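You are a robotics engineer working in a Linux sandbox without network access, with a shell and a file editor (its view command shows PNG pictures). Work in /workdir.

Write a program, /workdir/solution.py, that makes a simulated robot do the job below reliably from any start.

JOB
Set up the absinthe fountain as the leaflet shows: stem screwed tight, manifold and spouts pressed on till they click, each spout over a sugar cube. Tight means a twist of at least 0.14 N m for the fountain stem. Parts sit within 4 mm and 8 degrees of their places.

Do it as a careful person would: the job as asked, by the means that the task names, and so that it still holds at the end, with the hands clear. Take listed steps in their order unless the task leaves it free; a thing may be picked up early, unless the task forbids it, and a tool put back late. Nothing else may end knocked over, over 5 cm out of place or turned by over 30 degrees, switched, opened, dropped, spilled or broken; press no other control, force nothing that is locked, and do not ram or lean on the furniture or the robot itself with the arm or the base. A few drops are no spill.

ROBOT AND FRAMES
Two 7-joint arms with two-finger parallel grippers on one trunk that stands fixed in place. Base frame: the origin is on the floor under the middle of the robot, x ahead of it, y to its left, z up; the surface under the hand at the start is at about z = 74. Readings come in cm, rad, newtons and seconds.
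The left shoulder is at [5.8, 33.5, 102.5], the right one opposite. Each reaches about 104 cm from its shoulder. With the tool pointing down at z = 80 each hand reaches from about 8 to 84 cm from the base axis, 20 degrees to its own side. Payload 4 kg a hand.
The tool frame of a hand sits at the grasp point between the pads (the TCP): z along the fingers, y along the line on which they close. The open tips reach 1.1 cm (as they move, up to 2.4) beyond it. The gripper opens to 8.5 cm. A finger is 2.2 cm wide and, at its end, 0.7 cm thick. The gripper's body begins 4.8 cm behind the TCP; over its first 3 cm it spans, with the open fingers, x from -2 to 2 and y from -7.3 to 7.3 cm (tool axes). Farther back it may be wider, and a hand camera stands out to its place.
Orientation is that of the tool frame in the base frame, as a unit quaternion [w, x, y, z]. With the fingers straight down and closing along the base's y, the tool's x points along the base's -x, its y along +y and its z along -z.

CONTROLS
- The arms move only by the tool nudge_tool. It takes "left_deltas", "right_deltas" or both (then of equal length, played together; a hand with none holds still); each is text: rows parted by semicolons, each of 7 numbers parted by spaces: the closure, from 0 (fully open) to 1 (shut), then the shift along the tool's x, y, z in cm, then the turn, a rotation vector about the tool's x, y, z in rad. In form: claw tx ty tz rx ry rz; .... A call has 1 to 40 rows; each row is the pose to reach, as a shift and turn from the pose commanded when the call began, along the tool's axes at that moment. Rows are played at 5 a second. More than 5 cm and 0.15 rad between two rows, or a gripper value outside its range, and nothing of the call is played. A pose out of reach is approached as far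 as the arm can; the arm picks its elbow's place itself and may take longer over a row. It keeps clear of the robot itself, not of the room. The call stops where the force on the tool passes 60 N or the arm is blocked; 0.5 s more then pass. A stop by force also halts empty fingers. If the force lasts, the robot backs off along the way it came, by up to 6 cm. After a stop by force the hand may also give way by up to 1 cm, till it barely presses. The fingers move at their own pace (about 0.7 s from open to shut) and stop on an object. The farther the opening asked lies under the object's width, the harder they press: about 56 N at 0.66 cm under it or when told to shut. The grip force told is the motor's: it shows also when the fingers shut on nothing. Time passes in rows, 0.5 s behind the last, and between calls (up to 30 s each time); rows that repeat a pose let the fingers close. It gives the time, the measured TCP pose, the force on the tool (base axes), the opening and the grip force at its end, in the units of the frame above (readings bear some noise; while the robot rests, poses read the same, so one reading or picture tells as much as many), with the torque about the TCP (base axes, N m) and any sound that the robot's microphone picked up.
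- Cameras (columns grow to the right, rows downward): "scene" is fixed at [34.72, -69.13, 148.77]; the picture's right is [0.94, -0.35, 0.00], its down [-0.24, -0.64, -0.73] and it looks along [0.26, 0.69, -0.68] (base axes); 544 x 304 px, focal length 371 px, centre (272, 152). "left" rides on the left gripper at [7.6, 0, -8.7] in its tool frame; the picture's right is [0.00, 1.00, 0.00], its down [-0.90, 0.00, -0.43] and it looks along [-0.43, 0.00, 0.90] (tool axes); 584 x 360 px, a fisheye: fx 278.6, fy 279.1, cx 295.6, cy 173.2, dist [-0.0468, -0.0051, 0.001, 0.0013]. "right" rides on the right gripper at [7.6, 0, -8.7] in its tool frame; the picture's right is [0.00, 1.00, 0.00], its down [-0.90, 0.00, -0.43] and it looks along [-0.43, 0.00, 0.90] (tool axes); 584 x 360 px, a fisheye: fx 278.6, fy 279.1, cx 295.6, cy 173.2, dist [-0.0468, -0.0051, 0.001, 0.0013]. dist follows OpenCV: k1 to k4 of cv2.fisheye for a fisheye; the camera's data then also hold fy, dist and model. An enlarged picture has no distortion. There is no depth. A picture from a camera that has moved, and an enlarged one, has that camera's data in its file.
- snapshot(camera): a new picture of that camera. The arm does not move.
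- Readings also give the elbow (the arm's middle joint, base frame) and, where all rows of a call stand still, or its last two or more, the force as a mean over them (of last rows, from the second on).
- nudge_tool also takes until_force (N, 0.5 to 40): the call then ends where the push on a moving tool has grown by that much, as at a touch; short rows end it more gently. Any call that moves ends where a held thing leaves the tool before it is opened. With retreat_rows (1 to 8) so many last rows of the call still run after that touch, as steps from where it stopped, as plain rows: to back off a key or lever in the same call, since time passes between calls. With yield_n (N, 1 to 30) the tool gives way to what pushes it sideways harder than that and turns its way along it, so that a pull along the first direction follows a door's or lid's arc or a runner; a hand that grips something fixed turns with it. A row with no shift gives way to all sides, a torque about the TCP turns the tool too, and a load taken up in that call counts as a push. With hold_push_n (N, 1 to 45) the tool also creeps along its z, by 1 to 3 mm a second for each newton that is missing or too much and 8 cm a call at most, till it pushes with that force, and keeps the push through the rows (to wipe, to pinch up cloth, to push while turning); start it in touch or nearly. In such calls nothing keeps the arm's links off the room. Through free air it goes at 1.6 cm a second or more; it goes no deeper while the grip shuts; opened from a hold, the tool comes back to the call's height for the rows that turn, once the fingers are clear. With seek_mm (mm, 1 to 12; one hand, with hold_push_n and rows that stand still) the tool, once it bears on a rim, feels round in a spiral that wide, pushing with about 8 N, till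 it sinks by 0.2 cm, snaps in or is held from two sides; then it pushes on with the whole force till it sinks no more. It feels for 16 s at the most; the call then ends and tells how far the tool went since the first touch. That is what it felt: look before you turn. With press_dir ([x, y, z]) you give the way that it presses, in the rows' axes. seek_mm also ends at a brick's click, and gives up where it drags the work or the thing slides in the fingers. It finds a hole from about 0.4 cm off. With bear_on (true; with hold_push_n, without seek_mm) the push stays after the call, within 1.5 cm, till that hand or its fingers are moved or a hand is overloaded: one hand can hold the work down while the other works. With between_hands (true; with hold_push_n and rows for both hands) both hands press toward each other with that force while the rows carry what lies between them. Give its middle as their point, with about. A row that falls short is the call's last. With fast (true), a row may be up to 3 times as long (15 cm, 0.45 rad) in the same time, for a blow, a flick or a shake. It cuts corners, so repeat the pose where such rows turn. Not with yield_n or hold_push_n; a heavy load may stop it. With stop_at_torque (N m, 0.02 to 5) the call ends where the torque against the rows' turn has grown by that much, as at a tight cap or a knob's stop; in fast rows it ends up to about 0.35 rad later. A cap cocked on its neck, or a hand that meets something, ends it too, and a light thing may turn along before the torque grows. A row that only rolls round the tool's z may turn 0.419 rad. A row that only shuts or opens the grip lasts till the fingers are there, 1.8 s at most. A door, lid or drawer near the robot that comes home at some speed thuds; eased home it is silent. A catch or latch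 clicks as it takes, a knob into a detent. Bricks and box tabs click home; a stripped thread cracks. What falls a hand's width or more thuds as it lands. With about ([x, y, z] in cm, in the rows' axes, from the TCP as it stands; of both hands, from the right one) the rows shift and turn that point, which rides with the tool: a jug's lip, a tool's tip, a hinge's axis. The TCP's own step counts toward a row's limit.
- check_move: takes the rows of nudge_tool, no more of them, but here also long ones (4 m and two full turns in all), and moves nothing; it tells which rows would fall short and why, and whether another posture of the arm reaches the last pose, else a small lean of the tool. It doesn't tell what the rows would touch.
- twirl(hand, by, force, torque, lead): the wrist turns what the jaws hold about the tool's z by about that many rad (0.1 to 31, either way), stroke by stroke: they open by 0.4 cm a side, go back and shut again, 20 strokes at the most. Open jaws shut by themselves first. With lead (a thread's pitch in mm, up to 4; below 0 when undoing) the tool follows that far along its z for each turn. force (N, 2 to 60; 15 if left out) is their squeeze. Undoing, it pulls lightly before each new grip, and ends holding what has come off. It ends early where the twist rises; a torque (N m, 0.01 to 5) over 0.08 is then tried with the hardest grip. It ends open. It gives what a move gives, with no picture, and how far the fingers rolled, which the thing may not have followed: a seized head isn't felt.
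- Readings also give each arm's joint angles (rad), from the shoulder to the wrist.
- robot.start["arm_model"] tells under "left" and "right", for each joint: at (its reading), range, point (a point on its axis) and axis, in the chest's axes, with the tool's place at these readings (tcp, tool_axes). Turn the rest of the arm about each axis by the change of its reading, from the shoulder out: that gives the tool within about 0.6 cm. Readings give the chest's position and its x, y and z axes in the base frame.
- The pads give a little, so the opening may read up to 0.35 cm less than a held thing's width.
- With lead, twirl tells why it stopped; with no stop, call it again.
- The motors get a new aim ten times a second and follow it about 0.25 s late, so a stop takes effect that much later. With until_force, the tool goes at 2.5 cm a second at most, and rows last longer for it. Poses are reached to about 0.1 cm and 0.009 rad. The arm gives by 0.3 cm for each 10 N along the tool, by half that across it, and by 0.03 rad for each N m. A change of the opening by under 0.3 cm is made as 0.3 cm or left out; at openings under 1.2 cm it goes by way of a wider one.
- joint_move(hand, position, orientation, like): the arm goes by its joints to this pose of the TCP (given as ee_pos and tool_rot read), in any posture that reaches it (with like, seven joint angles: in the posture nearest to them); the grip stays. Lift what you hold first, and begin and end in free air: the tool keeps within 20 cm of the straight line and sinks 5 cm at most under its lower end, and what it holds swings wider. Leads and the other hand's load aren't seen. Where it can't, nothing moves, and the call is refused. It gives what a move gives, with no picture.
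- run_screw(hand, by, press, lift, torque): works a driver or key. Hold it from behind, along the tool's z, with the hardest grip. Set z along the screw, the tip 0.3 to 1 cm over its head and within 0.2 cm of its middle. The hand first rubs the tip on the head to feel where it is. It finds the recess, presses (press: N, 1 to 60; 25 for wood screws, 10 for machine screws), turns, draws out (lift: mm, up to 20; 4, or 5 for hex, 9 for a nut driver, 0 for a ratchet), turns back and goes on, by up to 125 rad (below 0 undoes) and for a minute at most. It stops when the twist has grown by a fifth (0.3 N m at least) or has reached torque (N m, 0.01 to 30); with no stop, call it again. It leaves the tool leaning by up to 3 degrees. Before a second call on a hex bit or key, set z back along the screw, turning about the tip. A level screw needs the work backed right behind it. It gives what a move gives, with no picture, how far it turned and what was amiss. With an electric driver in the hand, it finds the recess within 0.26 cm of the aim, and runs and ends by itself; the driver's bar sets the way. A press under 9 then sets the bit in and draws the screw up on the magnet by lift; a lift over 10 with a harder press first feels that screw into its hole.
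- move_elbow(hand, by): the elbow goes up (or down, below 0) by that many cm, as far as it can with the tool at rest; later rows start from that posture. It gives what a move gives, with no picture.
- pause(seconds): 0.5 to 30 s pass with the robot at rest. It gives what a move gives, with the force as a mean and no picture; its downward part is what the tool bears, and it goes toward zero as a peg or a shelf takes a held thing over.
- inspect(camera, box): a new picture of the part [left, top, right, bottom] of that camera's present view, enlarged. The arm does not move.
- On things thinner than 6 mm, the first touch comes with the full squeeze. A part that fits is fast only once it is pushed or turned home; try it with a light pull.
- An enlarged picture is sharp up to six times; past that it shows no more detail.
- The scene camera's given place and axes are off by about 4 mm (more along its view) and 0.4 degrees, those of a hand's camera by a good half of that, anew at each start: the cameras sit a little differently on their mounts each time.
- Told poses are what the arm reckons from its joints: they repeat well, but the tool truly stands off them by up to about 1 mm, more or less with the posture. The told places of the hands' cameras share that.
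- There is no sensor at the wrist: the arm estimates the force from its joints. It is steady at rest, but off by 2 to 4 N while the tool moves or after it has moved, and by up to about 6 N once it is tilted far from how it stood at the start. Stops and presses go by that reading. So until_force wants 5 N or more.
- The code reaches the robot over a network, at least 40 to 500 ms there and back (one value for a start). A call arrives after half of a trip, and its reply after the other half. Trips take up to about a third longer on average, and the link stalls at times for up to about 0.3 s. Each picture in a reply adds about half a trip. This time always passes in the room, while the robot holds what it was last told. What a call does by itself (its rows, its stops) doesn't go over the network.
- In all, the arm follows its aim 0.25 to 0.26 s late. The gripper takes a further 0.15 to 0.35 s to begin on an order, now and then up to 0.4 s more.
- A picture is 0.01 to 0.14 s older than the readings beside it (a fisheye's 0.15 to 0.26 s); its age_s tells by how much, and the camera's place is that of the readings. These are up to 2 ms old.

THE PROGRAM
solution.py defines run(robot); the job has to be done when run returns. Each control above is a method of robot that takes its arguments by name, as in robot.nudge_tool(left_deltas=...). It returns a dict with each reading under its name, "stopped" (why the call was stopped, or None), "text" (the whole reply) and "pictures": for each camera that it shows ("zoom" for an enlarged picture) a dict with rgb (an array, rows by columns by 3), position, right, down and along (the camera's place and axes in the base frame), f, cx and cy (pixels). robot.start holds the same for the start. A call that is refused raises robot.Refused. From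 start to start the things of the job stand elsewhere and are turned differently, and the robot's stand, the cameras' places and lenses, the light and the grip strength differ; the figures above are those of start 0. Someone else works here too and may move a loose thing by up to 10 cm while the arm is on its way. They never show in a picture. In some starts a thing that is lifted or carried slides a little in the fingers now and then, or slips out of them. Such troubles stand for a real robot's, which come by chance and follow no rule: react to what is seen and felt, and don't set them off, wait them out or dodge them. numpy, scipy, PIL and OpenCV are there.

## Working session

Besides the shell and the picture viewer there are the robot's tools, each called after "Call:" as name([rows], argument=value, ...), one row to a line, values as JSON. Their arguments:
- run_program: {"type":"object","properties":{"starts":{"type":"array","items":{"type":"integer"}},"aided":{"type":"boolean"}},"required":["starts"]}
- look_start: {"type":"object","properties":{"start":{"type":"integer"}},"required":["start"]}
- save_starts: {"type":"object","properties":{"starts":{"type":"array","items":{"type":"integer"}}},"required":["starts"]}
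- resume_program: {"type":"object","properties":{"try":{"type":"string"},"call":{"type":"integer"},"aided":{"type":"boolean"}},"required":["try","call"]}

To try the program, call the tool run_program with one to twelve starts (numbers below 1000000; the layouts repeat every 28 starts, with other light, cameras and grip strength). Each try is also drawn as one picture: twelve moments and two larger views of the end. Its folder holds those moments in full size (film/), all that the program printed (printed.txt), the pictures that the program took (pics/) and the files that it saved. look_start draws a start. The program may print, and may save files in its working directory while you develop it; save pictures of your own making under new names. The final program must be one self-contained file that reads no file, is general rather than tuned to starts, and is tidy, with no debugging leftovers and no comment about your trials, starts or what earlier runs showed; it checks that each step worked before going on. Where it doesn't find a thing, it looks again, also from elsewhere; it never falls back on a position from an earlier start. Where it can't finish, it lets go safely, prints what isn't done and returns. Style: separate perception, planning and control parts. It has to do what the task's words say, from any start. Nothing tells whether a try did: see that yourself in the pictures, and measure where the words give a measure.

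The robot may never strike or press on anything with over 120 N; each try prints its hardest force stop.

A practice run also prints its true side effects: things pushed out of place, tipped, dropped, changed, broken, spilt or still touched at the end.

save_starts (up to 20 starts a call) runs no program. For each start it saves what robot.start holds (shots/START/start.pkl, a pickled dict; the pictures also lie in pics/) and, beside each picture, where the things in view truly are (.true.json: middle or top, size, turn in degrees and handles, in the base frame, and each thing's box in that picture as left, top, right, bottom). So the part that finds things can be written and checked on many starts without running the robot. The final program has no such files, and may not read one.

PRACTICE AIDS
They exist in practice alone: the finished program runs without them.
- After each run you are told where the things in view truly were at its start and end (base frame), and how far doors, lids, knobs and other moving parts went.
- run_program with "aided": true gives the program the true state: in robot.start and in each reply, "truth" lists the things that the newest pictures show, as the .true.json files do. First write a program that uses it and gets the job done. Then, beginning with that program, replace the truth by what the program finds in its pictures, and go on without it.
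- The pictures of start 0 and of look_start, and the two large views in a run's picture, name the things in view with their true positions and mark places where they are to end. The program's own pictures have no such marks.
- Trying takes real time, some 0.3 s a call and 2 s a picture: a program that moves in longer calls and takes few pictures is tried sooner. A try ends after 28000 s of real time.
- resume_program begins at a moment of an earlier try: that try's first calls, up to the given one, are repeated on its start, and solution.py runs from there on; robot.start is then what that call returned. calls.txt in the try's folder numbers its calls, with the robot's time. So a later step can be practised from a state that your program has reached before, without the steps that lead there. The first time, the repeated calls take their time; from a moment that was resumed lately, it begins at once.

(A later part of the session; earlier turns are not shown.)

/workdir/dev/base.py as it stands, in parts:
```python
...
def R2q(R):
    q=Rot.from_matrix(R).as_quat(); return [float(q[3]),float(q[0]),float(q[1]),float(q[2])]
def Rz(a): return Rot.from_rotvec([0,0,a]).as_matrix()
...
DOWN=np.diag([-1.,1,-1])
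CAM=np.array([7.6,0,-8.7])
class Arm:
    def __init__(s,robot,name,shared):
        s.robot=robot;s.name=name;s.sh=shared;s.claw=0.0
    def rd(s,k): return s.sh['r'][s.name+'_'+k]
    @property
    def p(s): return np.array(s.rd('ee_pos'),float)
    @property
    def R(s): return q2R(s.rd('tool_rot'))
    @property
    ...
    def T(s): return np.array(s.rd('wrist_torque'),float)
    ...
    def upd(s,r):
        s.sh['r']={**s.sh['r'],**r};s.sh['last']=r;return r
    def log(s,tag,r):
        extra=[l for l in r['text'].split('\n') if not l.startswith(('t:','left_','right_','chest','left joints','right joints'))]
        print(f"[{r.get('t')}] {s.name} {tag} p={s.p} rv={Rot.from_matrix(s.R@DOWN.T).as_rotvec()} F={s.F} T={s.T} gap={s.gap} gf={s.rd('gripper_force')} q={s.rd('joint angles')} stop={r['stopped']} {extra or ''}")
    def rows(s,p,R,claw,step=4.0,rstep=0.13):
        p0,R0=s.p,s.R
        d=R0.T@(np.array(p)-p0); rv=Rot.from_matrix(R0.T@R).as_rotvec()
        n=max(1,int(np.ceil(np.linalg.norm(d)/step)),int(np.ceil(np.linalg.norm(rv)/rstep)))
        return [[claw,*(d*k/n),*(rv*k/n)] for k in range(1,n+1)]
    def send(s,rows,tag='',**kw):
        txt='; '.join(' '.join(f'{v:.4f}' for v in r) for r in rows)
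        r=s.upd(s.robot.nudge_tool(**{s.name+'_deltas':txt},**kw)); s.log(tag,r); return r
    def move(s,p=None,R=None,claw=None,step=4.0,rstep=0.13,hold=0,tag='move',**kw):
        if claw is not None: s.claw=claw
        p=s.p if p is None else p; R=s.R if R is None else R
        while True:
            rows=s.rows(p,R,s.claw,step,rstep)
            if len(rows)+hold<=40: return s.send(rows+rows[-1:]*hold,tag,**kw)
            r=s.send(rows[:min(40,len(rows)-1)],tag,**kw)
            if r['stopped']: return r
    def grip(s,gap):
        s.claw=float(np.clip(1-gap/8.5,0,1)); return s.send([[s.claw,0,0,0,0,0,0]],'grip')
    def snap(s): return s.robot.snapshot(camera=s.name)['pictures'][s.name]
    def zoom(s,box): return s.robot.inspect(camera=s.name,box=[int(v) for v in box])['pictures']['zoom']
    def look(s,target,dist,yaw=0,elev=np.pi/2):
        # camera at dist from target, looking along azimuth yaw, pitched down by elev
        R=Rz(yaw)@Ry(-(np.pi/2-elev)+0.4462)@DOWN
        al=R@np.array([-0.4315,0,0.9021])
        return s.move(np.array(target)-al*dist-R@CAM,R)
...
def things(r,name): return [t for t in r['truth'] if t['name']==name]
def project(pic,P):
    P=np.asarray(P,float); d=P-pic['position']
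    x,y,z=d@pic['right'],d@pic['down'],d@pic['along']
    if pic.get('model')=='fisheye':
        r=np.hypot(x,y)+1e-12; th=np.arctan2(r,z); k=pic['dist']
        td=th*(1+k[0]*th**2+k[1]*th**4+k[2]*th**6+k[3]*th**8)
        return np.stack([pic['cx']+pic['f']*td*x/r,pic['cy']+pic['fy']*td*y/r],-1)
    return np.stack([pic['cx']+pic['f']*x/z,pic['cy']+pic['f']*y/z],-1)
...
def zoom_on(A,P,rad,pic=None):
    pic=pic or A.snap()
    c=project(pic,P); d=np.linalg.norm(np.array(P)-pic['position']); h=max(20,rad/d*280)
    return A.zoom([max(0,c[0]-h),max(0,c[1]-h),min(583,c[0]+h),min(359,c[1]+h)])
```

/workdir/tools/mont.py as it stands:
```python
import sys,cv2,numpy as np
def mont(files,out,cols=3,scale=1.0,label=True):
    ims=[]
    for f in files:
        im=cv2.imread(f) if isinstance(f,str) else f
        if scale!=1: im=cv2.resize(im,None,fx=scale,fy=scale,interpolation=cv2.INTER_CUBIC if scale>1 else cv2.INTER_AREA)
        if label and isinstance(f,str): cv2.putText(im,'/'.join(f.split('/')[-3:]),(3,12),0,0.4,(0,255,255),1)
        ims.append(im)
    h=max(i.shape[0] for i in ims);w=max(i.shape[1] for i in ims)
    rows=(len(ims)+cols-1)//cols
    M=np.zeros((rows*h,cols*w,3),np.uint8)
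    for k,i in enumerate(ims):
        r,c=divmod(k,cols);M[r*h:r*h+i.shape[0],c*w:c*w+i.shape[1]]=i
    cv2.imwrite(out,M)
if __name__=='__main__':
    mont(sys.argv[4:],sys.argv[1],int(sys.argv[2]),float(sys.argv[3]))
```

```bash
cd /workdir
cat > tools/io_.py <<'E'
import json,cv2,numpy as np
def load(png):
    d=json.load(open(png[:-4]+'.json'))
    for k in ('position','right','down','along','dist'):
        if k in d: d[k]=np.array(d[k],float)
    d['rgb']=cv2.imread(png)[:,:,::-1].copy()
    return d
E
cat runs/004_start1/pics/039_zoom.json; echo; cat runs/004_start1/pics/157_zoom.json; echo; cat runs/004_start1/pics/156_right.json; echo
cat > tmp/prof.py <<'E'
import sys;sys.path[:0]=['tools','dev']
from io_ import load
from base import *
from scipy import ndimage as ni, optimize as op
def grads(p,s=1.2):
    g=p['rgb'].astype(np.float32); g=np.sqrt(g+10)
    g=cv2.GaussianBlur(g,(0,0),s)
    return cv2.Sobel(g,-1,1,0)/8,cv2.Sobel(g,-1,0,1)/8
a=np.linspace(0,2*np.pi,120,endpoint=False);U=np.stack([np.cos(a),np.sin(a),0*a],1);TT=np.stack([-np.sin(a),np.cos(a),0*a],1)
def resp(p,G,c,r,z,off):
    P=np.array([c[0],c[1],74+z])+r*U
    u=project(p,P)+off;t=project(p,P+0.01*TT)+off-u;t/=np.linalg.norm(t,axis=1)[:,None]
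    m=u.astype(np.float32)[None]
    gx=cv2.remap(G[0],m,None,cv2.INTER_LINEAR)[0];gy=cv2.remap(G[1],m,None,cv2.INTER_LINEAR)[0]
    n=np.linalg.norm(gx*t[:,1:]-gy*t[:,:1],axis=1);tt=np.linalg.norm(gx*t[:,:1]+gy*t[:,1:],axis=1)
    v=np.maximum(n-tt,0);return v/(v+0.15)
def run(name,ids,c,r0,z0,rmax,zmax):
    S=[];out=[]
    for i in ids:
        p=load(f'runs/004_start1/pics/{i:03d}_zoom.png');G=grads(p)
        best=max((resp(p,G,c,r0*k,z0,np.array([dx,dy])).mean(),dx,dy,k) for dx in range(-30,31,2) for dy in range(-30,31,2) for k in (0.985,1,1.015))
        o=op.minimize(lambda x:-resp(p,G,c,r0*(1+x[2]/100),z0,x[:2]).mean(),[best[1],best[2],(best[3]-1)*100],method='Nelder-Mead',options=dict(initial_simplex=np.array([best[1],best[2],(best[3]-1)*100])+np.vstack([np.zeros(3),np.eye(3)])))
        print(name,i,o.x,-o.fun)
        rs=np.arange(0.2,rmax,0.02);zs=np.arange(0,zmax,0.05)
        S.append(np.array([[resp(p,G,c,r,z,o.x[:2]).mean() for r in rs] for z in zs]))
    S=np.array(S);M=S.mean(0)
    pk=np.argwhere((M==ni.maximum_filter(M,(5,5)))&(M>0.22))
    pk=sorted(pk,key=lambda k:-M[tuple(k)])[:12]
    for i,j in pk: print(f'   r={rs[j]:.2f} z={zs[i]:.2f}',S[:,i,j].round(2))
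run('glass',(22,26,31),(68.9,43.5),2.8,8.8,3,9.2)
run('grille',(39,44,49),(55.7,35.8),2.85,1.7,3,2)
run('seal',(91,96,101),(40,-8.8),2.4,3.0,2.6,3.3)
run('globe',(108,113,118),(62.1,-43.1),2.8,11.0,4.9,11.3)
run('manifold',(157,162,167),(45.5,-23.3),2.4,5.0,2.6,5.3)
run('lid',(125,129,134),(56,-24.5),2.9,1.1,3.1,4.3)
for sg in (1,-1): run('socket',(157,162,167),np.array((45.5,-23.3))+sg*3.4*np.array([np.cos(np.radians(-95)),np.sin(np.radians(-95))]),0.85,2.2,1.0,3)
E
python3 tmp/prof.py
```

```text
{"position": [55.65, 35.83, 102.73], "right": [-0.0019, 1.0, -0.0014], "down": [1.0, 0.0019, 0.0027], "along": [0.0027, -0.0014, -1.0], "f": 2142.9, "cx": 296.6, "cy": 297.7, "age_s": 0.205}
{"position": [45.68, -23.27, 104.47], "right": [-0.0002, 1.0, 0.0006], "down": [1.0, 0.0002, 0.0015], "along": [0.0015, 0.0006, -1.0], "f": 1419.1, "cx": 297.9, "cy": 306.3, "age_s": 0.217}
{"position": [45.69, -23.26, 104.46], "right": [-0.0003, 1.0, 0.0005], "down": [1.0, 0.0003, 0.0009], "along": [0.0009, 0.0005, -1.0], "f": 278.6, "cx": 295.6, "cy": 173.2, "fy": 279.1, "dist": [-0.0468, -0.0051, 0.001, 0.0013], "model": "fisheye", "age_s": 0.219}
glass 22 [ -5.307 -12.156  -0.628] 0.826494423026089
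glass 26 [-2.235 -4.926 -0.332] 0.8476728918739707
glass 31 [-5.171 -3.944  1.463] 0.7721385634011383
   r=2.60 z=8.80 [0.83 0.84 0.74]
   r=2.78 z=8.85 [0.81 0.77 0.73]
   r=2.78 z=8.40 [0.71 0.71 0.51]
   r=2.70 z=8.90 [0.58 0.65 0.68]
   r=2.64 z=8.55 [0.73 0.76 0.4 ]
   r=2.20 z=5.80 [0.74 0.63 0.44]
   r=2.54 z=6.90 [0.76 0.64 0.4 ]
   r=2.64 z=6.80 [0.58 0.66 0.5 ]
   r=1.32 z=4.05 [0.74 0.47 0.47]
   r=1.18 z=4.15 [0.71 0.57 0.39]
   r=2.14 z=6.00 [0.75 0.6  0.22]
   r=1.54 z=2.70 [0.52 0.36 0.54]
grille 39 [-3.111 -6.814 -0.184] 0.8795836462830202
grille 44 [-5.324 -8.286  0.081] 0.8875774030593859
grille 49 [-9.256 -6.099  0.065] 0.868895180802749
   r=2.84 z=1.70 [0.88 0.87 0.86]
   r=2.74 z=1.70 [0.85 0.47 0.6 ]
   r=2.84 z=0.70 [0.85 0.35 0.35]
   r=2.64 z=1.85 [0.64 0.33 0.44]
   r=2.26 z=0.90 [0.67 0.32 0.35]
   r=2.94 z=0.75 [0.88 0.16 0.29]
   r=2.86 z=0.50 [0.85 0.21 0.22]
   r=2.88 z=0.15 [0.82 0.16 0.3 ]
   r=2.98 z=0.30 [0.86 0.13 0.28]
   r=2.96 z=0.60 [0.88 0.23 0.15]
   r=2.90 z=0.00 [0.84 0.19 0.19]
   r=2.28 z=0.70 [0.65 0.33 0.2 ]
seal 91 [-8.18  24.141 -0.371] 0.8666924195934012
seal 96 [-8.445 25.995 -1.833] 0.8298111236683494
seal 101 [-19.175   8.966   0.237] 0.8534710864099211
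   r=1.66 z=3.00 [0.86 0.88 0.84]
   r=2.38 z=3.00 [0.86 0.74 0.8 ]
   r=2.44 z=2.55 [0.86 0.37 0.58]
   r=1.64 z=2.45 [0.78 0.4  0.45]
   r=1.52 z=2.60 [0.73 0.52 0.35]
   r=1.48 z=3.15 [0.76 0.31 0.34]
   r=1.50 z=2.90 [0.74 0.16 0.36]
   r=1.74 z=1.90 [0.87 0.21 0.16]
   r=1.88 z=0.00 [0.82 0.08 0.32]
   r=2.48 z=1.90 [0.86 0.19 0.14]
   r=2.56 z=1.15 [0.86 0.28 0.03]
   r=1.78 z=1.30 [0.86 0.16 0.08]
globe 108 [-4.339 14.718  0.038] 0.8393277505390813
globe 113 [-5.362 14.487 -0.102] 0.894059654849036
globe 118 [-8.148  9.111  0.313] 0.931363060010851
   r=2.80 z=11.00 [0.84 0.89 0.93]
   r=2.54 z=11.00 [0.79 0.84 0.86]
   r=2.86 z=10.75 [0.78 0.63 0.65]
   r=2.76 z=10.60 [0.58 0.74 0.66]
   r=2.66 z=9.45 [0.65 0.66 0.59]
   r=1.36 z=2.15 [0.43 0.76 0.71]
   r=2.56 z=9.45 [0.75 0.56 0.57]
   r=4.58 z=6.60 [0.82 0.55 0.43]
   r=4.64 z=6.65 [0.72 0.62 0.46]
   r=2.78 z=9.50 [0.5  0.61 0.58]
   r=4.72 z=5.25 [0.75 0.43 0.48]
   r=4.62 z=5.85 [0.8  0.49 0.34]
manifold 157 [-1.836 17.651 -1.27 ] 0.8318689134010625
manifold 162 [-3.002 16.988 -2.382] 0.9130619018976621
manifold 167 [-15.655   6.506   0.09 ] 0.8227942234804427
   r=2.36 z=5.05 [0.83 0.85 0.82]
   r=2.06 z=5.00 [0.83 0.77 0.65]
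   r=2.34 z=2.15 [0.75 0.41 0.33]
   r=2.42 z=4.45 [0.83 0.49 0.16]
   r=1.86 z=5.25 [0.64 0.43 0.35]
   r=1.92 z=4.65 [0.64 0.38 0.38]
   r=2.54 z=2.85 [0.78 0.31 0.29]
   r=2.26 z=2.55 [0.84 0.12 0.36]
   r=2.58 z=2.60 [0.82 0.33 0.13]
   r=2.46 z=3.90 [0.82 0.31 0.12]
   r=2.46 z=0.05 [0.83 0.32 0.08]
   r=2.08 z=2.45 [0.63 0.17 0.35]
lid 125 [-5.587 22.081  0.675] 0.7687475206741522
lid 129 [-6.118 22.85   0.114] 0.7776952567291683
lid 134 [-10.561  24.548  -0.678] 0.7050493460870925
   r=2.90 z=1.10 [0.7  0.78 0.67]
   r=0.90 z=3.70 [0.55 0.58 0.67]
   r=0.92 z=2.85 [0.54 0.58 0.44]
   r=0.92 z=3.45 [0.6  0.43 0.43]
   r=2.96 z=0.65 [0.76 0.3  0.3 ]
   r=3.02 z=0.05 [0.76 0.25 0.19]
   r=0.32 z=3.35 [0.37 0.34 0.47]
   r=0.94 z=2.65 [0.62 0.34 0.17]
   r=0.32 z=3.65 [0.37 0.31 0.31]
   r=0.32 z=4.05 [0.37 0.11 0.51]
   r=0.98 z=1.25 [0.61 0.15 0.21]
   r=0.50 z=2.10 [0.07 0.49 0.41]
socket 157 [-5.037 13.582 -0.559] 0.7969478808771241
socket 162 [-5.859 23.392 -0.677] 0.7675345887142274
socket 167 [-14.448  23.954   0.763] 0.8644514296250866
   r=0.84 z=2.20 [0.79 0.77 0.85]
   r=0.46 z=2.20 [0.57 0.68 0.9 ]
   r=0.64 z=2.00 [0.09 0.45 0.54]
   r=0.46 z=1.85 [0.59 0.17 0.33]
   r=0.44 z=1.50 [0.49 0.32 0.19]
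   r=0.80 z=2.75 [0.6  0.25 0.15]
   r=0.80 z=0.15 [0.29 0.36 0.32]
   r=0.88 z=0.85 [0.3  0.31 0.35]
   r=0.80 z=0.85 [0.36 0.19 0.39]
   r=0.48 z=2.75 [0.48 0.26 0.21]
   r=0.20 z=1.75 [0.1  0.43 0.42]
   r=0.70 z=0.05 [0.46 0.13 0.34]
socket 157 [-0.813 19.844 -0.661] 0.7727436670731935
socket 162 [ 0.246 26.45  -1.387] 0.8572464182375368
socket 167 [-26.697   4.18   -3.62 ] 0.4283006733855173
   r=0.84 z=2.20 [0.77 0.86 0.41]
   r=0.50 z=2.20 [0.79 0.86 0.2 ]
   r=0.50 z=2.70 [0.8  0.36 0.18]
   r=0.42 z=1.40 [0.56 0.36 0.17]
   r=0.82 z=0.15 [0.41 0.4  0.1 ]
   r=0.20 z=1.75 [0.11 0.47 0.31]
   r=0.90 z=1.30 [0.42 0.22 0.18]
   r=0.62 z=2.55 [0.07 0.61 0.13]
   r=0.26 z=2.55 [0.09 0.52 0.17]
   r=0.34 z=0.40 [0.4  0.34 0.02]
   r=0.70 z=0.50 [0.5  0.21 0.04]
   r=0.68 z=1.25 [0.48 0.08 0.17]
```

```bash
cd /workdir; cat > tmp/fk.py <<'E'
import sys,re;sys.path[:0]=['tools','dev']
from base import *
d=pickle.load(open('shots/1/start.pkl','rb'))
def fk(m,q):
    R=np.eye(3);t=np.zeros(3);pts=[];axs=[]
    for a,p,ax,qq in zip(m['at'],m['point'],m['axis'],q):
        p=np.array(p);ax=np.array(ax)/np.linalg.norm(ax)
        pts.append(R@p+t);axs.append(R@ax)
        r=Rot.from_rotvec(ax*(qq-a)).as_matrix();t=t+R@(p-r@p);R=R@r
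    c=np.array(d['chest position'])
    return R@np.array(m['tcp'])+t+c,R@np.array(m['tool_axes']).T,np.array(pts)+c,np.array(axs)
def sim(m,q,p1,R1,n=20):
    p0,R0,_,_=fk(m,q);rv=Rot.from_matrix(R1@R0.T).as_rotvec();q=np.array(q)
    for k in range(1,n+1):
        pt=p0+(p1-p0)*k/n;Rt=Rot.from_rotvec(rv*k/n).as_matrix()@R0
        for it in range(3):
            p,R,P,A=fk(m,q);J=np.vstack([np.cross(A,p-P).T/100,A.T])
            e=np.r_[(pt-p)/100,Rot.from_matrix(Rt@R.T).as_rotvec()]
            q=q+J.T@np.linalg.solve(J@J.T+1e-5*np.eye(6),e)
    return q
last={}
for l in open('runs/004_start1/printed.txt'):
    g=re.match(r'\[(.*?)\] (\w+) move p=\[(.*?)\] rv=\[(.*?)\].* q=\[(.*?)\]',l)
    if not g: continue
    h=g[2];p=np.array(g[3].split(),float);R=Rot.from_rotvec(np.array(g[4].split(),float)).as_matrix()@DOWN;q=np.array(eval(g[5]))
    P,RR,_,_=fk(d['arm_model'][h],q)
    if h in last and np.abs(last[h]-q).max()>0.3 and float(g[1])<130:
        print(h,'fkerr',(P-p).round(2),'q',q,'pred-q',(sim(d['arm_model'][h],last[h],p,R)-q).round(2),'reach' in l)
    last[h]=q
E
python3 tmp/fk.py | cut -c1-190
```

```text
left fkerr [0.06 0.02 0.02] q [ 0.267  1.211 -0.759  0.384  0.459  2.019  2.546] pred-q [-0.   -0.   -0.01  0.    0.01 -0.   -0.  ] False
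left fkerr [ 0.02 -0.08  0.01] q [ 0.344  1.155 -0.237  0.339  0.014  2.056  2.66 ] pred-q [-0.06  0.05 -0.52 -0.01  0.44  0.02 -0.1 ] True
left fkerr [ 0.02 -0.   -0.06] q [ 0.386  0.56  -0.305  1.651  0.312  0.871  2.311] pred-q [ 0.09 -0.02  0.13  0.01 -0.09 -0.02  0.08] False
left fkerr [ 0.02 -0.   -0.  ] q [1.274 0.396 0.375 2.257 1.108 0.353 1.159] pred-q [-0.25 -0.01 -0.32 -0.01  0.13  0.12 -0.13] False
left fkerr [ 0.04  0.02 -0.  ] q [1.063 0.061 0.086 1.95  0.613 0.883 1.822] pred-q [ 0.09 -0.    0.09  0.   -0.01 -0.    0.01] False
left fkerr [ 0.01 -0.07  0.04] q [ 0.038  0.209 -0.044  1.607  0.005  1.323  3.063] pred-q [ 0.43  0.01  0.54  0.01 -0.12  0.01  0.13] False
left fkerr [ 0.05  0.03 -0.01] q [-0.227  1.1   -0.813  0.417  0.698  2.044  3.056] pred-q [ 0.14 -0.08  0.85  0.02 -0.68 -0.06  0.2 ] True
left fkerr [ 0.   -0.11 -0.04] q [-0.686  0.901 -1.063  1.292  0.813  1.26   2.786] pred-q [ 0.04 -0.05  0.12  0.   -0.1  -0.05  0.06] False
left fkerr [-0.01 -0.11 -0.04] q [-1.162  0.754 -1.283  2.128  1.527  0.593  2.056] pred-q [ 0.2  -0.25  0.42  0.   -0.26 -0.35  0.17] False
left fkerr [-0.    0.01 -0.01] q [-1.356  0.661 -1.665  1.869  1.     0.894  2.524] pred-q [ 0.    0.01 -0.01  0.    0.02  0.01 -0.01] False
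left fkerr [ 0.   -0.05  0.02] q [-0.806  0.602 -1.482  1.581  0.6    1.513  2.447] pred-q [-0.  0. -0. -0.  0.  0. -0.] False
left fkerr [ 0.02  0.05 -0.02] q [-0.318  1.173 -1.068  0.733  0.792  1.984  2.8  ] pred-q [-0.    0.01 -0.02 -0.    0.01  0.01 -0.01] False
left fkerr [-0.04  0.05 -0.03] q [-0.147  0.995 -0.41   0.571  0.304  2.056  3.058] pred-q [-0.11  0.11 -0.66 -0.01  0.49  0.1  -0.19] True
left fkerr [ 0.04 -0.03 -0.05] q [-0.728  0.641 -0.993  1.868  0.728  0.883  2.543] pred-q [ 0.3  -0.17  0.5   0.01 -0.4  -0.15  0.36] False
left fkerr [-0.04 -0.06 -0.07] q [-1.138  0.705 -1.478  2.529  1.773  0.757  1.475] pred-q [ 1.32 -0.51  1.86  0.03 -0.9  -0.97  0.94] True
left fkerr [ 0.01 -0.02 -0.02] q [-1.559  0.672 -2.164  2.159  0.986  1.075  2.19 ] pred-q [-0.01 -0.01  0.   -0.   -0.01 -0.01  0.02] False
left fkerr [ 0.   -0.05  0.  ] q [-0.806  0.648 -1.543  1.583  0.649  1.545  2.393] pred-q [-0.    0.01 -0.01  0.    0.01  0.01 -0.01] False
right fkerr [ 0.03  0.   -0.03] q [ 0.279  1.093 -0.29   0.262  0.155  2.049  2.749] pred-q [-0.03  0.02 -0.3  -0.01  0.27  0.01 -0.05] True
right fkerr [-0.05 -0.02 -0.06] q [ 0.295  0.826 -0.215  1.065  0.222  1.161  2.627] pred-q [ 0.06 -0.01  0.13  0.   -0.11 -0.01  0.06] False
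right fkerr [-0.   -0.01 -0.01] q [0.714 0.506 0.154 1.936 0.841 0.318 1.789] pred-q [ 0.06  0.    0.09  0.   -0.11 -0.03  0.09] False
right fkerr [ 0.02 -0.02 -0.05] q [ 0.496  0.29  -0.14   1.674  0.534  0.766  2.211] pred-q [ 0.02 -0.    0.03 -0.   -0.01 -0.    0.01] False
right fkerr [ 0.    0.06 -0.01] q [ 0.002  0.211 -0.091  1.607  0.019  1.323  3.049] pred-q [-0.03  0.   -0.03 -0.    0.01 -0.   -0.01] False
right fkerr [0.02 0.02 0.02] q [-0.274  0.602 -0.304  1.602  0.162  1.412  3.063] pred-q [ 0.17 -0.02  0.27  0.01 -0.11 -0.01  0.13] False
right fkerr [-0.02 -0.02 -0.02] q [-1.063  0.199 -1.007  2.367  0.3    0.562  2.972] pred-q [ 0.52 -0.09  0.6   0.01 -0.25 -0.02  0.27] False
right fkerr [ 0.   -0.   -0.01] q [-1.859  0.33  -1.976  2.115  0.361  1.059  2.862] pred-q [ 0.53 -0.54  1.03  0.   -0.61 -0.01  0.79] False
right fkerr [-0.01 -0.06 -0.03] q [-1.314  1.824 -2.559  2.164  1.112  2.049  3.061] pred-q [-0.49 -0.7   0.83 -0.01 -0.31 -0.96  0.7 ] True
right fkerr [ 0.03 -0.01 -0.02] q [-1.326  1.454 -2.628  1.883  0.897  2.012  3.053] pred-q [ 0.03  0.02 -0.04  0.    0.01  0.04 -0.04] False
right fkerr [-0.02 -0.06 -0.04] q [-0.747  0.878 -1.81   1.58   0.86   1.758  2.155] pred-q [ 0.02  0.04 -0.05 -0.    0.03  0.04 -0.04] False
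right fkerr [ 0.02 -0.02 -0.02] q [-0.096  1.176 -1.463  1.281  0.747  1.752  1.936] pred-q [ 0.   -0.    0.01 -0.   -0.    0.    0.  ] False
right fkerr [ 0.02  0.01 -0.02] q [-0.124  0.798 -1.445  2.033  1.012  1.183  1.379] pred-q [-0.    0.02 -0.02  0.    0.01  0.02 -0.01] False
right fkerr [ 0.04 -0.05 -0.01] q [-0.948  1.536 -2.089  2.463  1.353  1.323  2.759] pred-q [-0.05 -0.07  0.07 -0.   -0.01 -0.11  0.04] False
right fkerr [ 0.01  0.02 -0.01] q [-0.963  1.211 -2.412  2.119  0.927  1.447  2.866] pred-q [ 0.01  0.   -0.01  0.    0.    0.01 -0.01] False
right fkerr [ 0.04 -0.02 -0.03] q [-0.773  0.815 -1.733  1.576  0.799  1.689  2.231] pred-q [-0. -0. -0.  0.  0.  0. -0.] False
right fkerr [ 0.01 -0.   -0.05] q [-0.272  1.086 -0.806  0.49   0.663  2.053  3.056] pred-q [-0.05  0.1  -0.53 -0.    0.45  0.11 -0.11] True
right fkerr [-0.04 -0.02  0.02] q [-0.833  0.775 -1.126  1.545  0.775  1.168  2.73 ] pred-q [ 0.05 -0.07  0.14  0.   -0.12 -0.07  0.09] False
right fkerr [ 0.09 -0.01  0.04] q [-1.372  0.635 -1.398  2.295  1.484  0.504  2.061] pred-q [ 0.18 -0.26  0.4   0.01 -0.36 -0.35  0.33] False
```

```bash
cd /workdir; cat >> dev/base.py <<'E'
def rodr(ax,a):
    K=np.array([[0,-ax[2],ax[1]],[ax[2],0,-ax[0]],[-ax[1],ax[0],0]]);return np.eye(3)+np.sin(a)*K+(1-np.cos(a))*K@K
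class Chain:
    def __init__(s,m,chest):
        s.at=np.array(m['at']);s.rng=np.array(m['range']);s.pt=np.array(m['point'])+chest
        s.ax=np.array(m['axis']);s.ax/=np.linalg.norm(s.ax,axis=1)[:,None]
        s.tcp=np.array(m['tcp'])+chest;s.R0=Rot.from_matrix(np.array(m['tool_axes']).T).as_matrix()
    def fk(s,q):
        R=np.eye(3);t=np.zeros(3);P=[];A=[]
        for a,p,ax,qq in zip(s.at,s.pt,s.ax,q):
            P.append(R@p+t);A.append(R@ax);r=rodr(ax,qq-a);t=t+R@(p-r@p);R=R@r
        return R@s.tcp+t,R@s.R0,np.array(P),np.array(A)
    def ik(s,p1,R1,q):
        q=np.array(q,float);lo,hi=s.rng[:,0]+0.08,s.rng[:,1]-0.08;lo[3]=0.25
        for it in range(60):
            p,R,P,A=s.fk(q);J=np.vstack([np.cross(A,p-P).T/100,A.T])
            e=np.r_[(p1-p)/100,Rot.from_matrix(R1@R.T).as_rotvec()]
            Ji=J.T@np.linalg.inv(J@J.T+1e-4*np.eye(6))
            dq=Ji@e
            if it<40: dq+=(np.eye(7)-Ji@J)@(-0.5*q*np.array([0,0,1,0,0.2,0,0]))
            dq*=min(1,0.4/np.abs(dq).max());q=np.clip(q+dq,lo,hi)
            if np.abs(dq).max()<1e-4:break
        return q,np.linalg.norm(e)
    def solve(s,p,R):
        az=np.arctan2(p[1]-s.pt[0][1],p[0]-s.pt[0][0])*s.ax[0][2]
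        c=[s.ik(np.array(p,float),R,[az,.5,0,1.4,0,1.2,q7]) for q7 in (-2,0,2)]
        c=[(abs(q[2])+abs(q[4])*.3+abs(q[6])*.05,i,q) for i,(q,e) in enumerate(c) if e<2e-3]
        return min(c)[2] if c else None
def goto(s,p,R):
    q=s.chain.solve(p,R)
    if q is None: raise RuntimeError(f'no ik {s.name} {p}')
    r=s.upd(s.robot.joint_move(hand=s.name,position=[float(v) for v in p],orientation=R2q(R),like=[float(v) for v in q]));s.log(f'goto like={q}',r);return r
Arm.goto=goto
_arms=arms
def arms(robot):
    L,R=_arms(robot)
    m=robot.start.get('arm_model') or pickle.load(open('/workdir/shots/1/start.pkl','rb'))['arm_model']
    for A in (L,R):
        A.chain=Chain(m[A.name],np.array([0,0,102.48]))
    return L,R
def frame(z,y):
    z=np.array(z,float);z/=np.linalg.norm(z);y=np.array(y,float);y-=z*(y@z);y/=np.linalg.norm(y)
    return np.stack([np.cross(y,z),y,z],1)
E
cat > dev/p3.py <<'E'
def run(robot):
    L,R=arms(robot)
    for c in (0.1,0.25,0.5,0.7,0.8,0.9,1,0):
        R.send([[c,0,0,0,0,0,0]],f'c={c}')
    print(robot.check_move(right_deltas='0 -60 0 0 0 0 0')['text'])
    print(robot.check_move(right_deltas='0 0 0 0 0 0 3')['text'])
    R.goto([28,-22,90],Rz(-2)@DOWN)
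    R.goto([42,-52,90],Rz(-4)@DOWN)
    for g in (8.5,6,4,2,0):
        R.grip(g);R.move([42,-52,77.2])
        R.move([42,-52,74],step=0.2,until_force=6)
        R.move(R.p+[0,0,0.5])
    R.snap();R.zoom([230,200,360,330])
    R.move([42,-52,95])
E
cat dev/base.py dev/p3.py > solution.py
```

```text
(no output)
```

Call:
run_program(starts=[1], aided=true)

```text
start 1: the program ran to its end; ended at 58 s after 35 calls; force stops 0; side effects: none; picture: runs/005_start1/film.png
truly, at the start (base frame, cm): fountain base middle [54.4, 7.0, 75.5], turned -76.0 degrees; absinthe glass middle [68.9, 43.5, 78.4], turned -64.0 degrees; sugar grille middle [55.7, 35.8, 74.8], turned 144.0 degrees; sugar cube middle [70.8, -9.7, 76.8], turned -106.0 degrees; absinthe glass middle [37.0, 18.7, 78.4], turned -70.0 degrees; sugar grille middle [45.5, 33.2, 74.8], turned 100.0 degrees; sugar cube middle [70.2, -13.4, 76.8], turned -92.0 degrees; drip spout middle [38.1, -36.7, 74.7], turned -89.0 degrees; drip spout middle [79.6, -25.5, 74.7], turned -63.0 degrees; rubber seal middle [40.0, -8.8, 75.5], turned 74.0 degrees; water globe middle [62.1, -43.1, 79.5], turned 165.0 degrees; fountain lid middle [56.0, -24.5, 76.0], turned 48.0 degrees; fountain stem middle [70.6, 16.4, 75.6], turned -92.0 degrees; manifold middle [45.5, -23.3, 76.5], turned -95.0 degrees; spout block middle [69.3, -11.4, 75.0], turned -99.0 degrees
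truly, at the end (base frame, cm): fountain base middle [54.4, 7.0, 75.5], turned -76.0 degrees; absinthe glass middle [68.9, 43.5, 78.4], turned -64.0 degrees; sugar grille middle [55.7, 35.8, 74.8], turned 144.0 degrees; sugar cube middle [70.8, -9.7, 76.8], turned -106.0 degrees; absinthe glass middle [37.0, 18.7, 78.4], turned -70.0 degrees; sugar grille middle [45.5, 33.2, 74.8], turned 100.0 degrees; sugar cube middle [70.2, -13.4, 76.8], turned -92.0 degrees; drip spout middle [38.1, -36.7, 74.7], turned -89.0 degrees; drip spout middle [79.6, -25.5, 74.7], turned -63.0 degrees; rubber seal middle [40.0, -8.8, 75.5], turned 74.0 degrees; water globe middle [62.1, -43.1, 79.5], turned 165.0 degrees; fountain lid middle [56.0, -24.5, 76.0], turned 48.0 degrees; fountain stem middle [70.6, 16.4, 75.6], turned -92.0 degrees; manifold middle [45.5, -23.3, 76.5], turned -95.0 degrees; violet bottle middle [59.0, -77.5, 81.0], turned -60.0 degrees
.96 -51.99  76.77] rv=[0.    0.    2.283] F=[-0.8  2.6  0.5] T=[-0.34 -0.26  0.12] gap=4.06 gf=0.1 q=[-0.469, 0.667, 0.03, 1.991, -0.04, 0.485, -0.332] stop=None 
[44.3] right grip p=[ 41.97 -52.    76.78] rv=[0.    0.    2.283] F=[-1.   2.7  0.5] T=[-0.35 -0.29  0.12] gap=2.03 gf=0.0 q=[-0.469, 0.667, 0.03, 1.991, -0.04, 0.485, -0.332] stop=None 
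[45.4] right move p=[ 42.07 -52.06  77.23] rv=[-0.003  0.     2.283] F=[-1.6 -0.8 -1. ] T=[ 0.08 -0.21  0.06] gap=2.03 gf=0.0 q=[-0.468, 0.656, 0.03, 1.986, -0.038, 0.497, -0.333] stop=None 
[47.4] right move p=[ 42.04 -51.99  76.46] rv=[0.    0.    2.283] F=[-1.  -0.8  2.9] T=[-0.05 -0.23  0.24] gap=2.03 gf=0.1 q=[-0.468, 0.674, 0.03, 1.99, -0.04, 0.476, -0.332] stop=stopped in row 6 (right hand): the force on the tool changed by as much as was asked; the commanded pose now lies on the row's line, as far along as the tool got ["stopped in row 6 (right hand): the force on the tool changed by as much as was asked; the commanded pose now lies on the row's line, as far along as the tool got"]
[48.5] right move p=[ 42.   -51.97  76.97] rv=[0.    0.    2.283] F=[ 0.3 -1.3 -0.6] T=[ 0.27 -0.06 -0.02] gap=2.03 gf=0.0 q=[-0.468, 0.661, 0.03, 1.99, -0.04, 0.49, -0.332] stop=None 
[50.0] right grip p=[ 42.01 -51.97  76.98] rv=[0.    0.    2.283] F=[ 0.3 -1.3 -0.9] T=[ 0.27 -0.06 -0.02] gap=0.0 gf=36.6 q=[-0.468, 0.661, 0.03, 1.99, -0.04, 0.49, -0.332] stop=None 
[51.1] right move p=[ 42.01 -51.98  77.22] rv=[-0.003  0.     2.283] F=[-1.2 -1.2  0.5] T=[ 0.22 -0.37  0.09] gap=0.0 gf=36.4 q=[-0.466, 0.656, 0.031, 1.988, -0.04, 0.496, -0.332] stop=None 
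[53.4] right move p=[ 42.06 -51.97  76.45] rv=[0.    0.    2.283] F=[-0.9 -0.6  2.1] T=[ 0.08 -0.21  0.03] gap=0.0 gf=36.7 q=[-0.468, 0.674, 0.03, 1.991, -0.042, 0.476, -0.33] stop=stopped in row 7 (right hand): the force on the tool changed by as much as was asked; the commanded pose now lies on the row's line, as far along as the tool got ["stopped in row 7 (right hand): the force on the tool changed by as much as was asked; the commanded pose now lies on the row's line, as far along as the tool got"]
[54.5] right move p=[ 42.   -51.96  76.92] rv=[0.    0.    2.283] F=[-0.2  0.6  1.6] T=[ 0.   -0.09  0.01] gap=0.0 gf=36.6 q=[-0.466, 0.663, 0.031, 1.991, -0.042, 0.487, -0.332] stop=None 
[57.9] right move p=[ 41.99 -52.03  95.03] rv=[-0.003  0.     2.283] F=[-1.1  0.8 -1.1] T=[-0.21 -0.21  0.11] gap=0.0 gf=37.2 q=[-0.445, 0.332, 0.059, 1.784, -0.024, 1.025, -0.346] stop=None
```

```bash
cd /workdir; cat > tools/last.sh <<'E'
#!/bin/bash
ls -d /workdir/runs/* | sort | tail -${1:-1}
E
chmod +x tools/last.sh; sed 's/ rv=\[[^]]*\]//; s/ T=\[[^]]*\]//' $(tools/last.sh)/printed.txt | cut -c1-330
```

```text
[1.1] right c=0.1 p=[ 43.2  -15.72 108.75] F=[0.1 0.  0. ] gap=7.64 gf=0.1 q=[-0.113, 0.319, -0.766, 1.435, 0.222, 1.475, 2.492] stop=None 
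[2.6] right c=0.25 p=[ 43.2  -15.72 108.76] F=[ 0.  -0.2  0. ] gap=6.44 gf=0.2 q=[-0.113, 0.319, -0.766, 1.435, 0.222, 1.475, 2.492] stop=None 
[4.1] right c=0.5 p=[ 43.2  -15.72 108.76] F=[ 0.1  0.  -0.1] gap=4.25 gf=0.0 q=[-0.113, 0.319, -0.766, 1.435, 0.222, 1.475, 2.492] stop=None 
[5.6] right c=0.7 p=[ 43.2  -15.72 108.76] F=[-0.1 -0.2  0. ] gap=2.54 gf=0.1 q=[-0.113, 0.319, -0.766, 1.435, 0.222, 1.475, 2.492] stop=None 
[7.1] right c=0.8 p=[ 43.2  -15.72 108.76] F=[ 0.  -0.2 -0.1] gap=1.72 gf=0.1 q=[-0.113, 0.319, -0.766, 1.435, 0.222, 1.475, 2.492] stop=None 
[8.6] right c=0.9 p=[ 43.2  -15.72 108.75] F=[-0.1 -0.1  0.1] gap=0.9 gf=0.0 q=[-0.113, 0.319, -0.766, 1.435, 0.222, 1.475, 2.492] stop=None 
[9.9] right c=1 p=[ 43.2  -15.72 108.75] F=[-0.1 -0.1 -0.1] gap=0.0 gf=40.9 q=[-0.113, 0.319, -0.766, 1.435, 0.222, 1.475, 2.492] stop=None 
[12.0] right c=0 p=[ 43.2  -15.72 108.75] F=[ 0.   0.  -0.1] gap=8.5 gf=0.1 q=[-0.113, 0.319, -0.766, 1.435, 0.222, 1.475, 2.492] stop=None 
right hand would fall short: row 1 (row 1: joint 6 at its end (1 is at the shoulder); short by 36.3 cm and 0.0 rad; no clear posture reaches the last pose from here)
every row is in reach
[19.1] right goto like=[ 0.458  0.087 -0.     2.326  0.     0.729  0.683] p=[ 27.98 -21.99  90.02] F=[-0.2  1.7  0.8] gap=8.5 gf=0.0 q=[0.436, 0.091, -0.024, 2.321, 0.002, 0.735, 0.681] stop=None 
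[23.2] right goto like=[-0.489  0.406  0.     1.862 -0.     0.873 -0.37 ] p=[ 42.02 -52.08  90.01] F=[ 1.1  1.6 -0.1] gap=8.5 gf=0.0 q=[-0.476, 0.407, 0.023, 1.862, -0.017, 0.874, -0.351] stop=None 
[24.3] right grip p=[ 42.03 -52.04  90.01] F=[1.3 1.7 0. ] gap=8.5 gf=0.1 q=[-0.475, 0.405, 0.023, 1.862, -0.016, 0.874, -0.351] stop=None 
[25.9] right move p=[ 41.97 -52.01  77.17] F=[ 0.6 -0.1  1.4] gap=8.5 gf=0.0 q=[-0.476, 0.658, 0.021, 1.988, -0.035, 0.497, -0.332] stop=None 
[29.3] right move p=[ 41.94 -52.    75.13] F=[-0.1  0.   3. ] gap=8.5 gf=0.1 q=[-0.476, 0.705, 0.021, 1.997, -0.038, 0.442, -0.33] stop=stopped in row 12 (right hand): the force on the tool changed by as much as was asked; the commanded pose now lies on the row's line, as far along as the tool got ["stopped in row 12 (right hand
[30.4] right move p=[ 41.97 -52.    75.63] F=[ 0.  -0.1  0.9] gap=8.5 gf=0.0 q=[-0.476, 0.693, 0.021, 1.995, -0.038, 0.456, -0.328] stop=None 
[31.9] right grip p=[ 41.95 -52.14  75.92] F=[-2.4 -2.4  7.6] gap=6.08 gf=2.0 q=[-0.471, 0.686, 0.028, 1.993, -0.037, 0.461, -0.335] stop=None 
[33.0] right move p=[ 41.98 -51.86  76.91] F=[-0.2  0.2 -0.1] gap=6.04 gf=0.1 q=[-0.468, 0.661, 0.028, 1.993, -0.037, 0.487, -0.337] stop=None 
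[35.3] right move p=[ 42.01 -51.9   75.93] F=[0.  0.8 2.3] gap=6.04 gf=0.1 q=[-0.468, 0.686, 0.026, 1.995, -0.038, 0.463, -0.335] stop=stopped in row 7 (right hand): the force on the tool changed by as much as was asked; the commanded pose now lies on the row's line, as far along as the tool got ["stopped in row 7 (right hand): 
[36.4] right move p=[ 41.99 -51.91  76.41] F=[ 0.2  1.2 -0.4] gap=6.04 gf=0.0 q=[-0.468, 0.674, 0.028, 1.993, -0.038, 0.475, -0.335] stop=None 
[38.1] right grip p=[ 42.   -51.92  76.42] F=[ 0.1  0.9 -0.6] gap=4.06 gf=0.1 q=[-0.468, 0.674, 0.028, 1.993, -0.038, 0.475, -0.335] stop=None 
[39.3] right move p=[ 42.01 -52.01  77.24] F=[-1.6  0.1  0. ] gap=4.06 gf=0.0 q=[-0.469, 0.656, 0.03, 1.988, -0.038, 0.496, -0.333] stop=None 
[41.5] right move p=[ 42.   -52.02  76.28] F=[-1.1  0.3  2.8] gap=4.06 gf=0.1 q=[-0.469, 0.677, 0.028, 1.991, -0.04, 0.473, -0.332] stop=stopped in row 7 (right hand): the force on the tool changed by as much as was asked; the commanded pose now lies on the row's line, as far along as the tool got ["stopped in row 7 (right hand)
[42.6] right move p=[ 41.96 -51.99  76.77] F=[-0.8  2.6  0.5] gap=4.06 gf=0.1 q=[-0.469, 0.667, 0.03, 1.991, -0.04, 0.485, -0.332] stop=None 
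[44.3] right grip p=[ 41.97 -52.    76.78] F=[-1.   2.7  0.5] gap=2.03 gf=0.0 q=[-0.469, 0.667, 0.03, 1.991, -0.04, 0.485, -0.332] stop=None 
[45.4] right move p=[ 42.07 -52.06  77.23] F=[-1.6 -0.8 -1. ] gap=2.03 gf=0.0 q=[-0.468, 0.656, 0.03, 1.986, -0.038, 0.497, -0.333] stop=None 
[47.4] right move p=[ 42.04 -51.99  76.46] F=[-1.  -0.8  2.9] gap=2.03 gf=0.1 q=[-0.468, 0.674, 0.03, 1.99, -0.04, 0.476, -0.332] stop=stopped in row 6 (right hand): the force on the tool changed by as much as was asked; the commanded pose now lies on the row's line, as far along as the tool got ["stopped in row 6 (right hand): 
[48.5] right move p=[ 42.   -51.97  76.97] F=[ 0.3 -1.3 -0.6] gap=2.03 gf=0.0 q=[-0.468, 0.661, 0.03, 1.99, -0.04, 0.49, -0.332] stop=None 
[50.0] right grip p=[ 42.01 -51.97  76.98] F=[ 0.3 -1.3 -0.9] gap=0.0 gf=36.6 q=[-0.468, 0.661, 0.03, 1.99, -0.04, 0.49, -0.332] stop=None 
[51.1] right move p=[ 42.01 -51.98  77.22] F=[-1.2 -1.2  0.5] gap=0.0 gf=36.4 q=[-0.466, 0.656, 0.031, 1.988, -0.04, 0.496, -0.332] stop=None 
[53.4] right move p=[ 42.06 -51.97  76.45] F=[-0.9 -0.6  2.1] gap=0.0 gf=36.7 q=[-0.468, 0.674, 0.03, 1.991, -0.042, 0.476, -0.33] stop=stopped in row 7 (right hand): the force on the tool changed by as much as was asked; the commanded pose now lies on the row's line, as far along as the tool got ["stopped in row 7 (right hand):
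[54.5] right move p=[ 42.   -51.96  76.92] F=[-0.2  0.6  1.6] gap=0.0 gf=36.6 q=[-0.466, 0.663, 0.031, 1.991, -0.042, 0.487, -0.332] stop=None 
[57.9] right move p=[ 41.99 -52.03  95.03] F=[-1.1  0.8 -1.1] gap=0.0 gf=37.2 q=[-0.445, 0.332, 0.059, 1.784, -0.024, 1.025, -0.346] stop=None 
```

```bash
cd /workdir
python3 - <<'E'
s=open('/workdir/dev/base.py').read()
a=s.index("    def log(");b=s.index("    def rows(")
s=s[:a]+'''    def log(s,tag,r):
        extra=[l[:230] for l in r['text'].split('\\n') if not l.startswith(('t:','left_','right_','chest','left joints','right joints'))]
        extra=[('UNTIL' if 'changed by as much' in l else l) for l in extra]
        f=lambda v,n=2:' '.join(f'{x:.{n}f}' for x in v)
        LOG(f"{r.get('t')} {s.name[0]} {tag} p={f(s.p)} F={f(s.F,1)} T={f(s.T)} g={s.gap}/{s.rd('gripper_force')} {' | '.join(extra)}")
'''+s[b:]
s=s.replace("class Arm:","def LOG(*a):\n    with open('log.txt','a') as f: print(*a,file=f)\nclass Arm:")
s=s.replace("s.log(f'goto like={q}',r)","s.log('goto',r)")
s+='''
def tip(g): return 1.13+np.sqrt(5.7**2-(g/2-0.49)**2)-4.29-0.05*(1-g/8.5)
def settle(s,p,R,n=2):
    for i in range(n):
        if np.linalg.norm(s.p-p)>0.04 or np.linalg.norm(Rot.from_matrix(s.R.T@R).as_rotvec())>0.004: s.move(p,R,tag='settle')
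Arm.settle=settle
def T(r,name,k=0):
    t=things(r,name)[k];return np.array(t['centre']),np.radians(t['yaw'])
def uv(a): return np.array([np.cos(a),np.sin(a),0])
Z=np.array([0,0,1.])
def tr(robot,name,cam='scene'):
    r=robot.snapshot(camera=cam)
    LOG('TRUTH',[(t['centre'],t['yaw'],t['tilt'],t['foot_top_z']) for t in r['truth'] if t['name']==name]);return r
'''
open('/workdir/dev/base.py','w').write(s)
E
cat > dev/p4.py <<'E'
def run(robot):
    L,R=arms(robot);A,B=L,R;sA=1
    c,yaw=T(robot.start,'fountain stem');u=uv(yaw)
    bc,byaw=T(robot.start,'fountain base')
    g=c+u*(5.4-6.2);g[2]=74+0.25+tip(2.6)
    RA=frame(-Z,np.cross(-Z,-u))
    A.grip(5);A.goto(g+Z*12,RA);A.move(g+Z*2,RA);A.settle(g+Z*2,RA);A.move(g,RA,step=1);A.grip(0)
    A.move(g+Z*15,RA);tr(robot,'fountain stem','left')
    s=np.sqrt(.5);a=np.array([0,-sA*s,-s]);b=np.array([0,sA*s,-s])
    H=np.array([45,0,96.])
    RA=frame(a,np.cross(a,b));RB=frame(b,np.cross(b,-a))
    B.goto(H-b*20,RB);B.grip(5)
    A.goto(H,RA);A.settle(H,RA)
    ctr=H+a*(g[2]-75.6)
    tr(robot,'fountain stem','right');LOG('expected',ctr-b*0.8)
    zoom_on(B,ctr,8)
    pb=ctr-b*(11.2-5.4)-b*1.0
    B.move(pb,RB);B.settle(pb,RB);B.grip(0);robot.snapshot(camera='scene')
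    A.grip(6);A.move(H-a*10,RA)
    tr(robot,'fountain stem','left');zoom_on(A,ctr,8)
    A.move(H-a*10+[0,10,5],RA)
    A.goto([45,35,105],Rz(1.5)@DOWN)
    RB=Rz(-3.6)@DOWN
    B.goto([bc[0],bc[1],77+12.2+3],RB)
    tr(robot,'fountain stem','right');zoom_on(B,bc+Z*3,5)
    A.look(bc+Z*2,26,-1.3,0.45);zoom_on(A,bc+Z*3,4)
E
cat dev/base.py dev/p4.py > solution.py
```

```text
(no output)
```

Call:
run_program(starts=[1], aided=true)

```text
start 1: the program ran to its end; ended at 79 s after 34 calls; force stops 0; side effects: fount stem is still touched; picture: runs/006_start1/film.png
truly, at the start (base frame, cm): fountain base middle [54.4, 7.0, 75.5], turned -76.0 degrees; absinthe glass middle [68.9, 43.5, 78.4], turned -64.0 degrees; sugar grille middle [55.7, 35.8, 74.8], turned 144.0 degrees; sugar cube middle [70.8, -9.7, 76.8], turned -106.0 degrees; absinthe glass middle [37.0, 18.7, 78.4], turned -70.0 degrees; sugar grille middle [45.5, 33.2, 74.8], turned 100.0 degrees; sugar cube middle [70.2, -13.4, 76.8], turned -92.0 degrees; drip spout middle [38.1, -36.7, 74.7], turned -89.0 degrees; drip spout middle [79.6, -25.5, 74.7], turned -63.0 degrees; rubber seal middle [40.0, -8.8, 75.5], turned 74.0 degrees; water globe middle [62.1, -43.1, 79.5], turned 165.0 degrees; fountain lid middle [56.0, -24.5, 76.0], turned 48.0 degrees; fountain stem middle [70.6, 16.4, 75.6], turned -92.0 degrees; manifold middle [45.5, -23.3, 76.5], turned -95.0 degrees; spout block middle [69.3, -11.4, 75.0], turned -99.0 degrees
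truly, at the end (base frame, cm): fountain base middle [54.4, 7.0, 75.5], turned -76.0 degrees; absinthe glass middle [68.9, 43.5, 78.4], turned -64.0 degrees; sugar grille middle [55.7, 35.8, 74.8], turned 144.0 degrees; sugar cube middle [70.8, -9.7, 76.8], turned -106.0 degrees; absinthe glass middle [37.0, 18.7, 78.4], turned -70.0 degrees; sugar grille middle [45.5, 33.2, 74.8], turned 100.0 degrees; sugar cube middle [70.2, -13.4, 76.8], turned -92.0 degrees; drip spout middle [38.1, -36.7, 74.7], turned -89.0 degrees; drip spout middle [79.6, -25.5, 74.7], turned -63.0 degrees; rubber seal middle [40.0, -8.8, 75.5], turned 74.0 degrees; water globe middle [62.1, -43.1, 79.5], turned 165.0 degrees; fountain lid middle [56.0, -24.5, 76.0], turned 48.0 degrees; fountain stem middle [53.5, 7.4, 86.3], turned -27.0 degrees; manifold middle [45.5, -23.3, 76.5], turned -95.0 degrees; spout block middle [69.3, -11.4, 75.0], turned -99.0 degrees; fountain leaflet middle [87.9, 5.0, 87.3], turned -90.0 degrees
```

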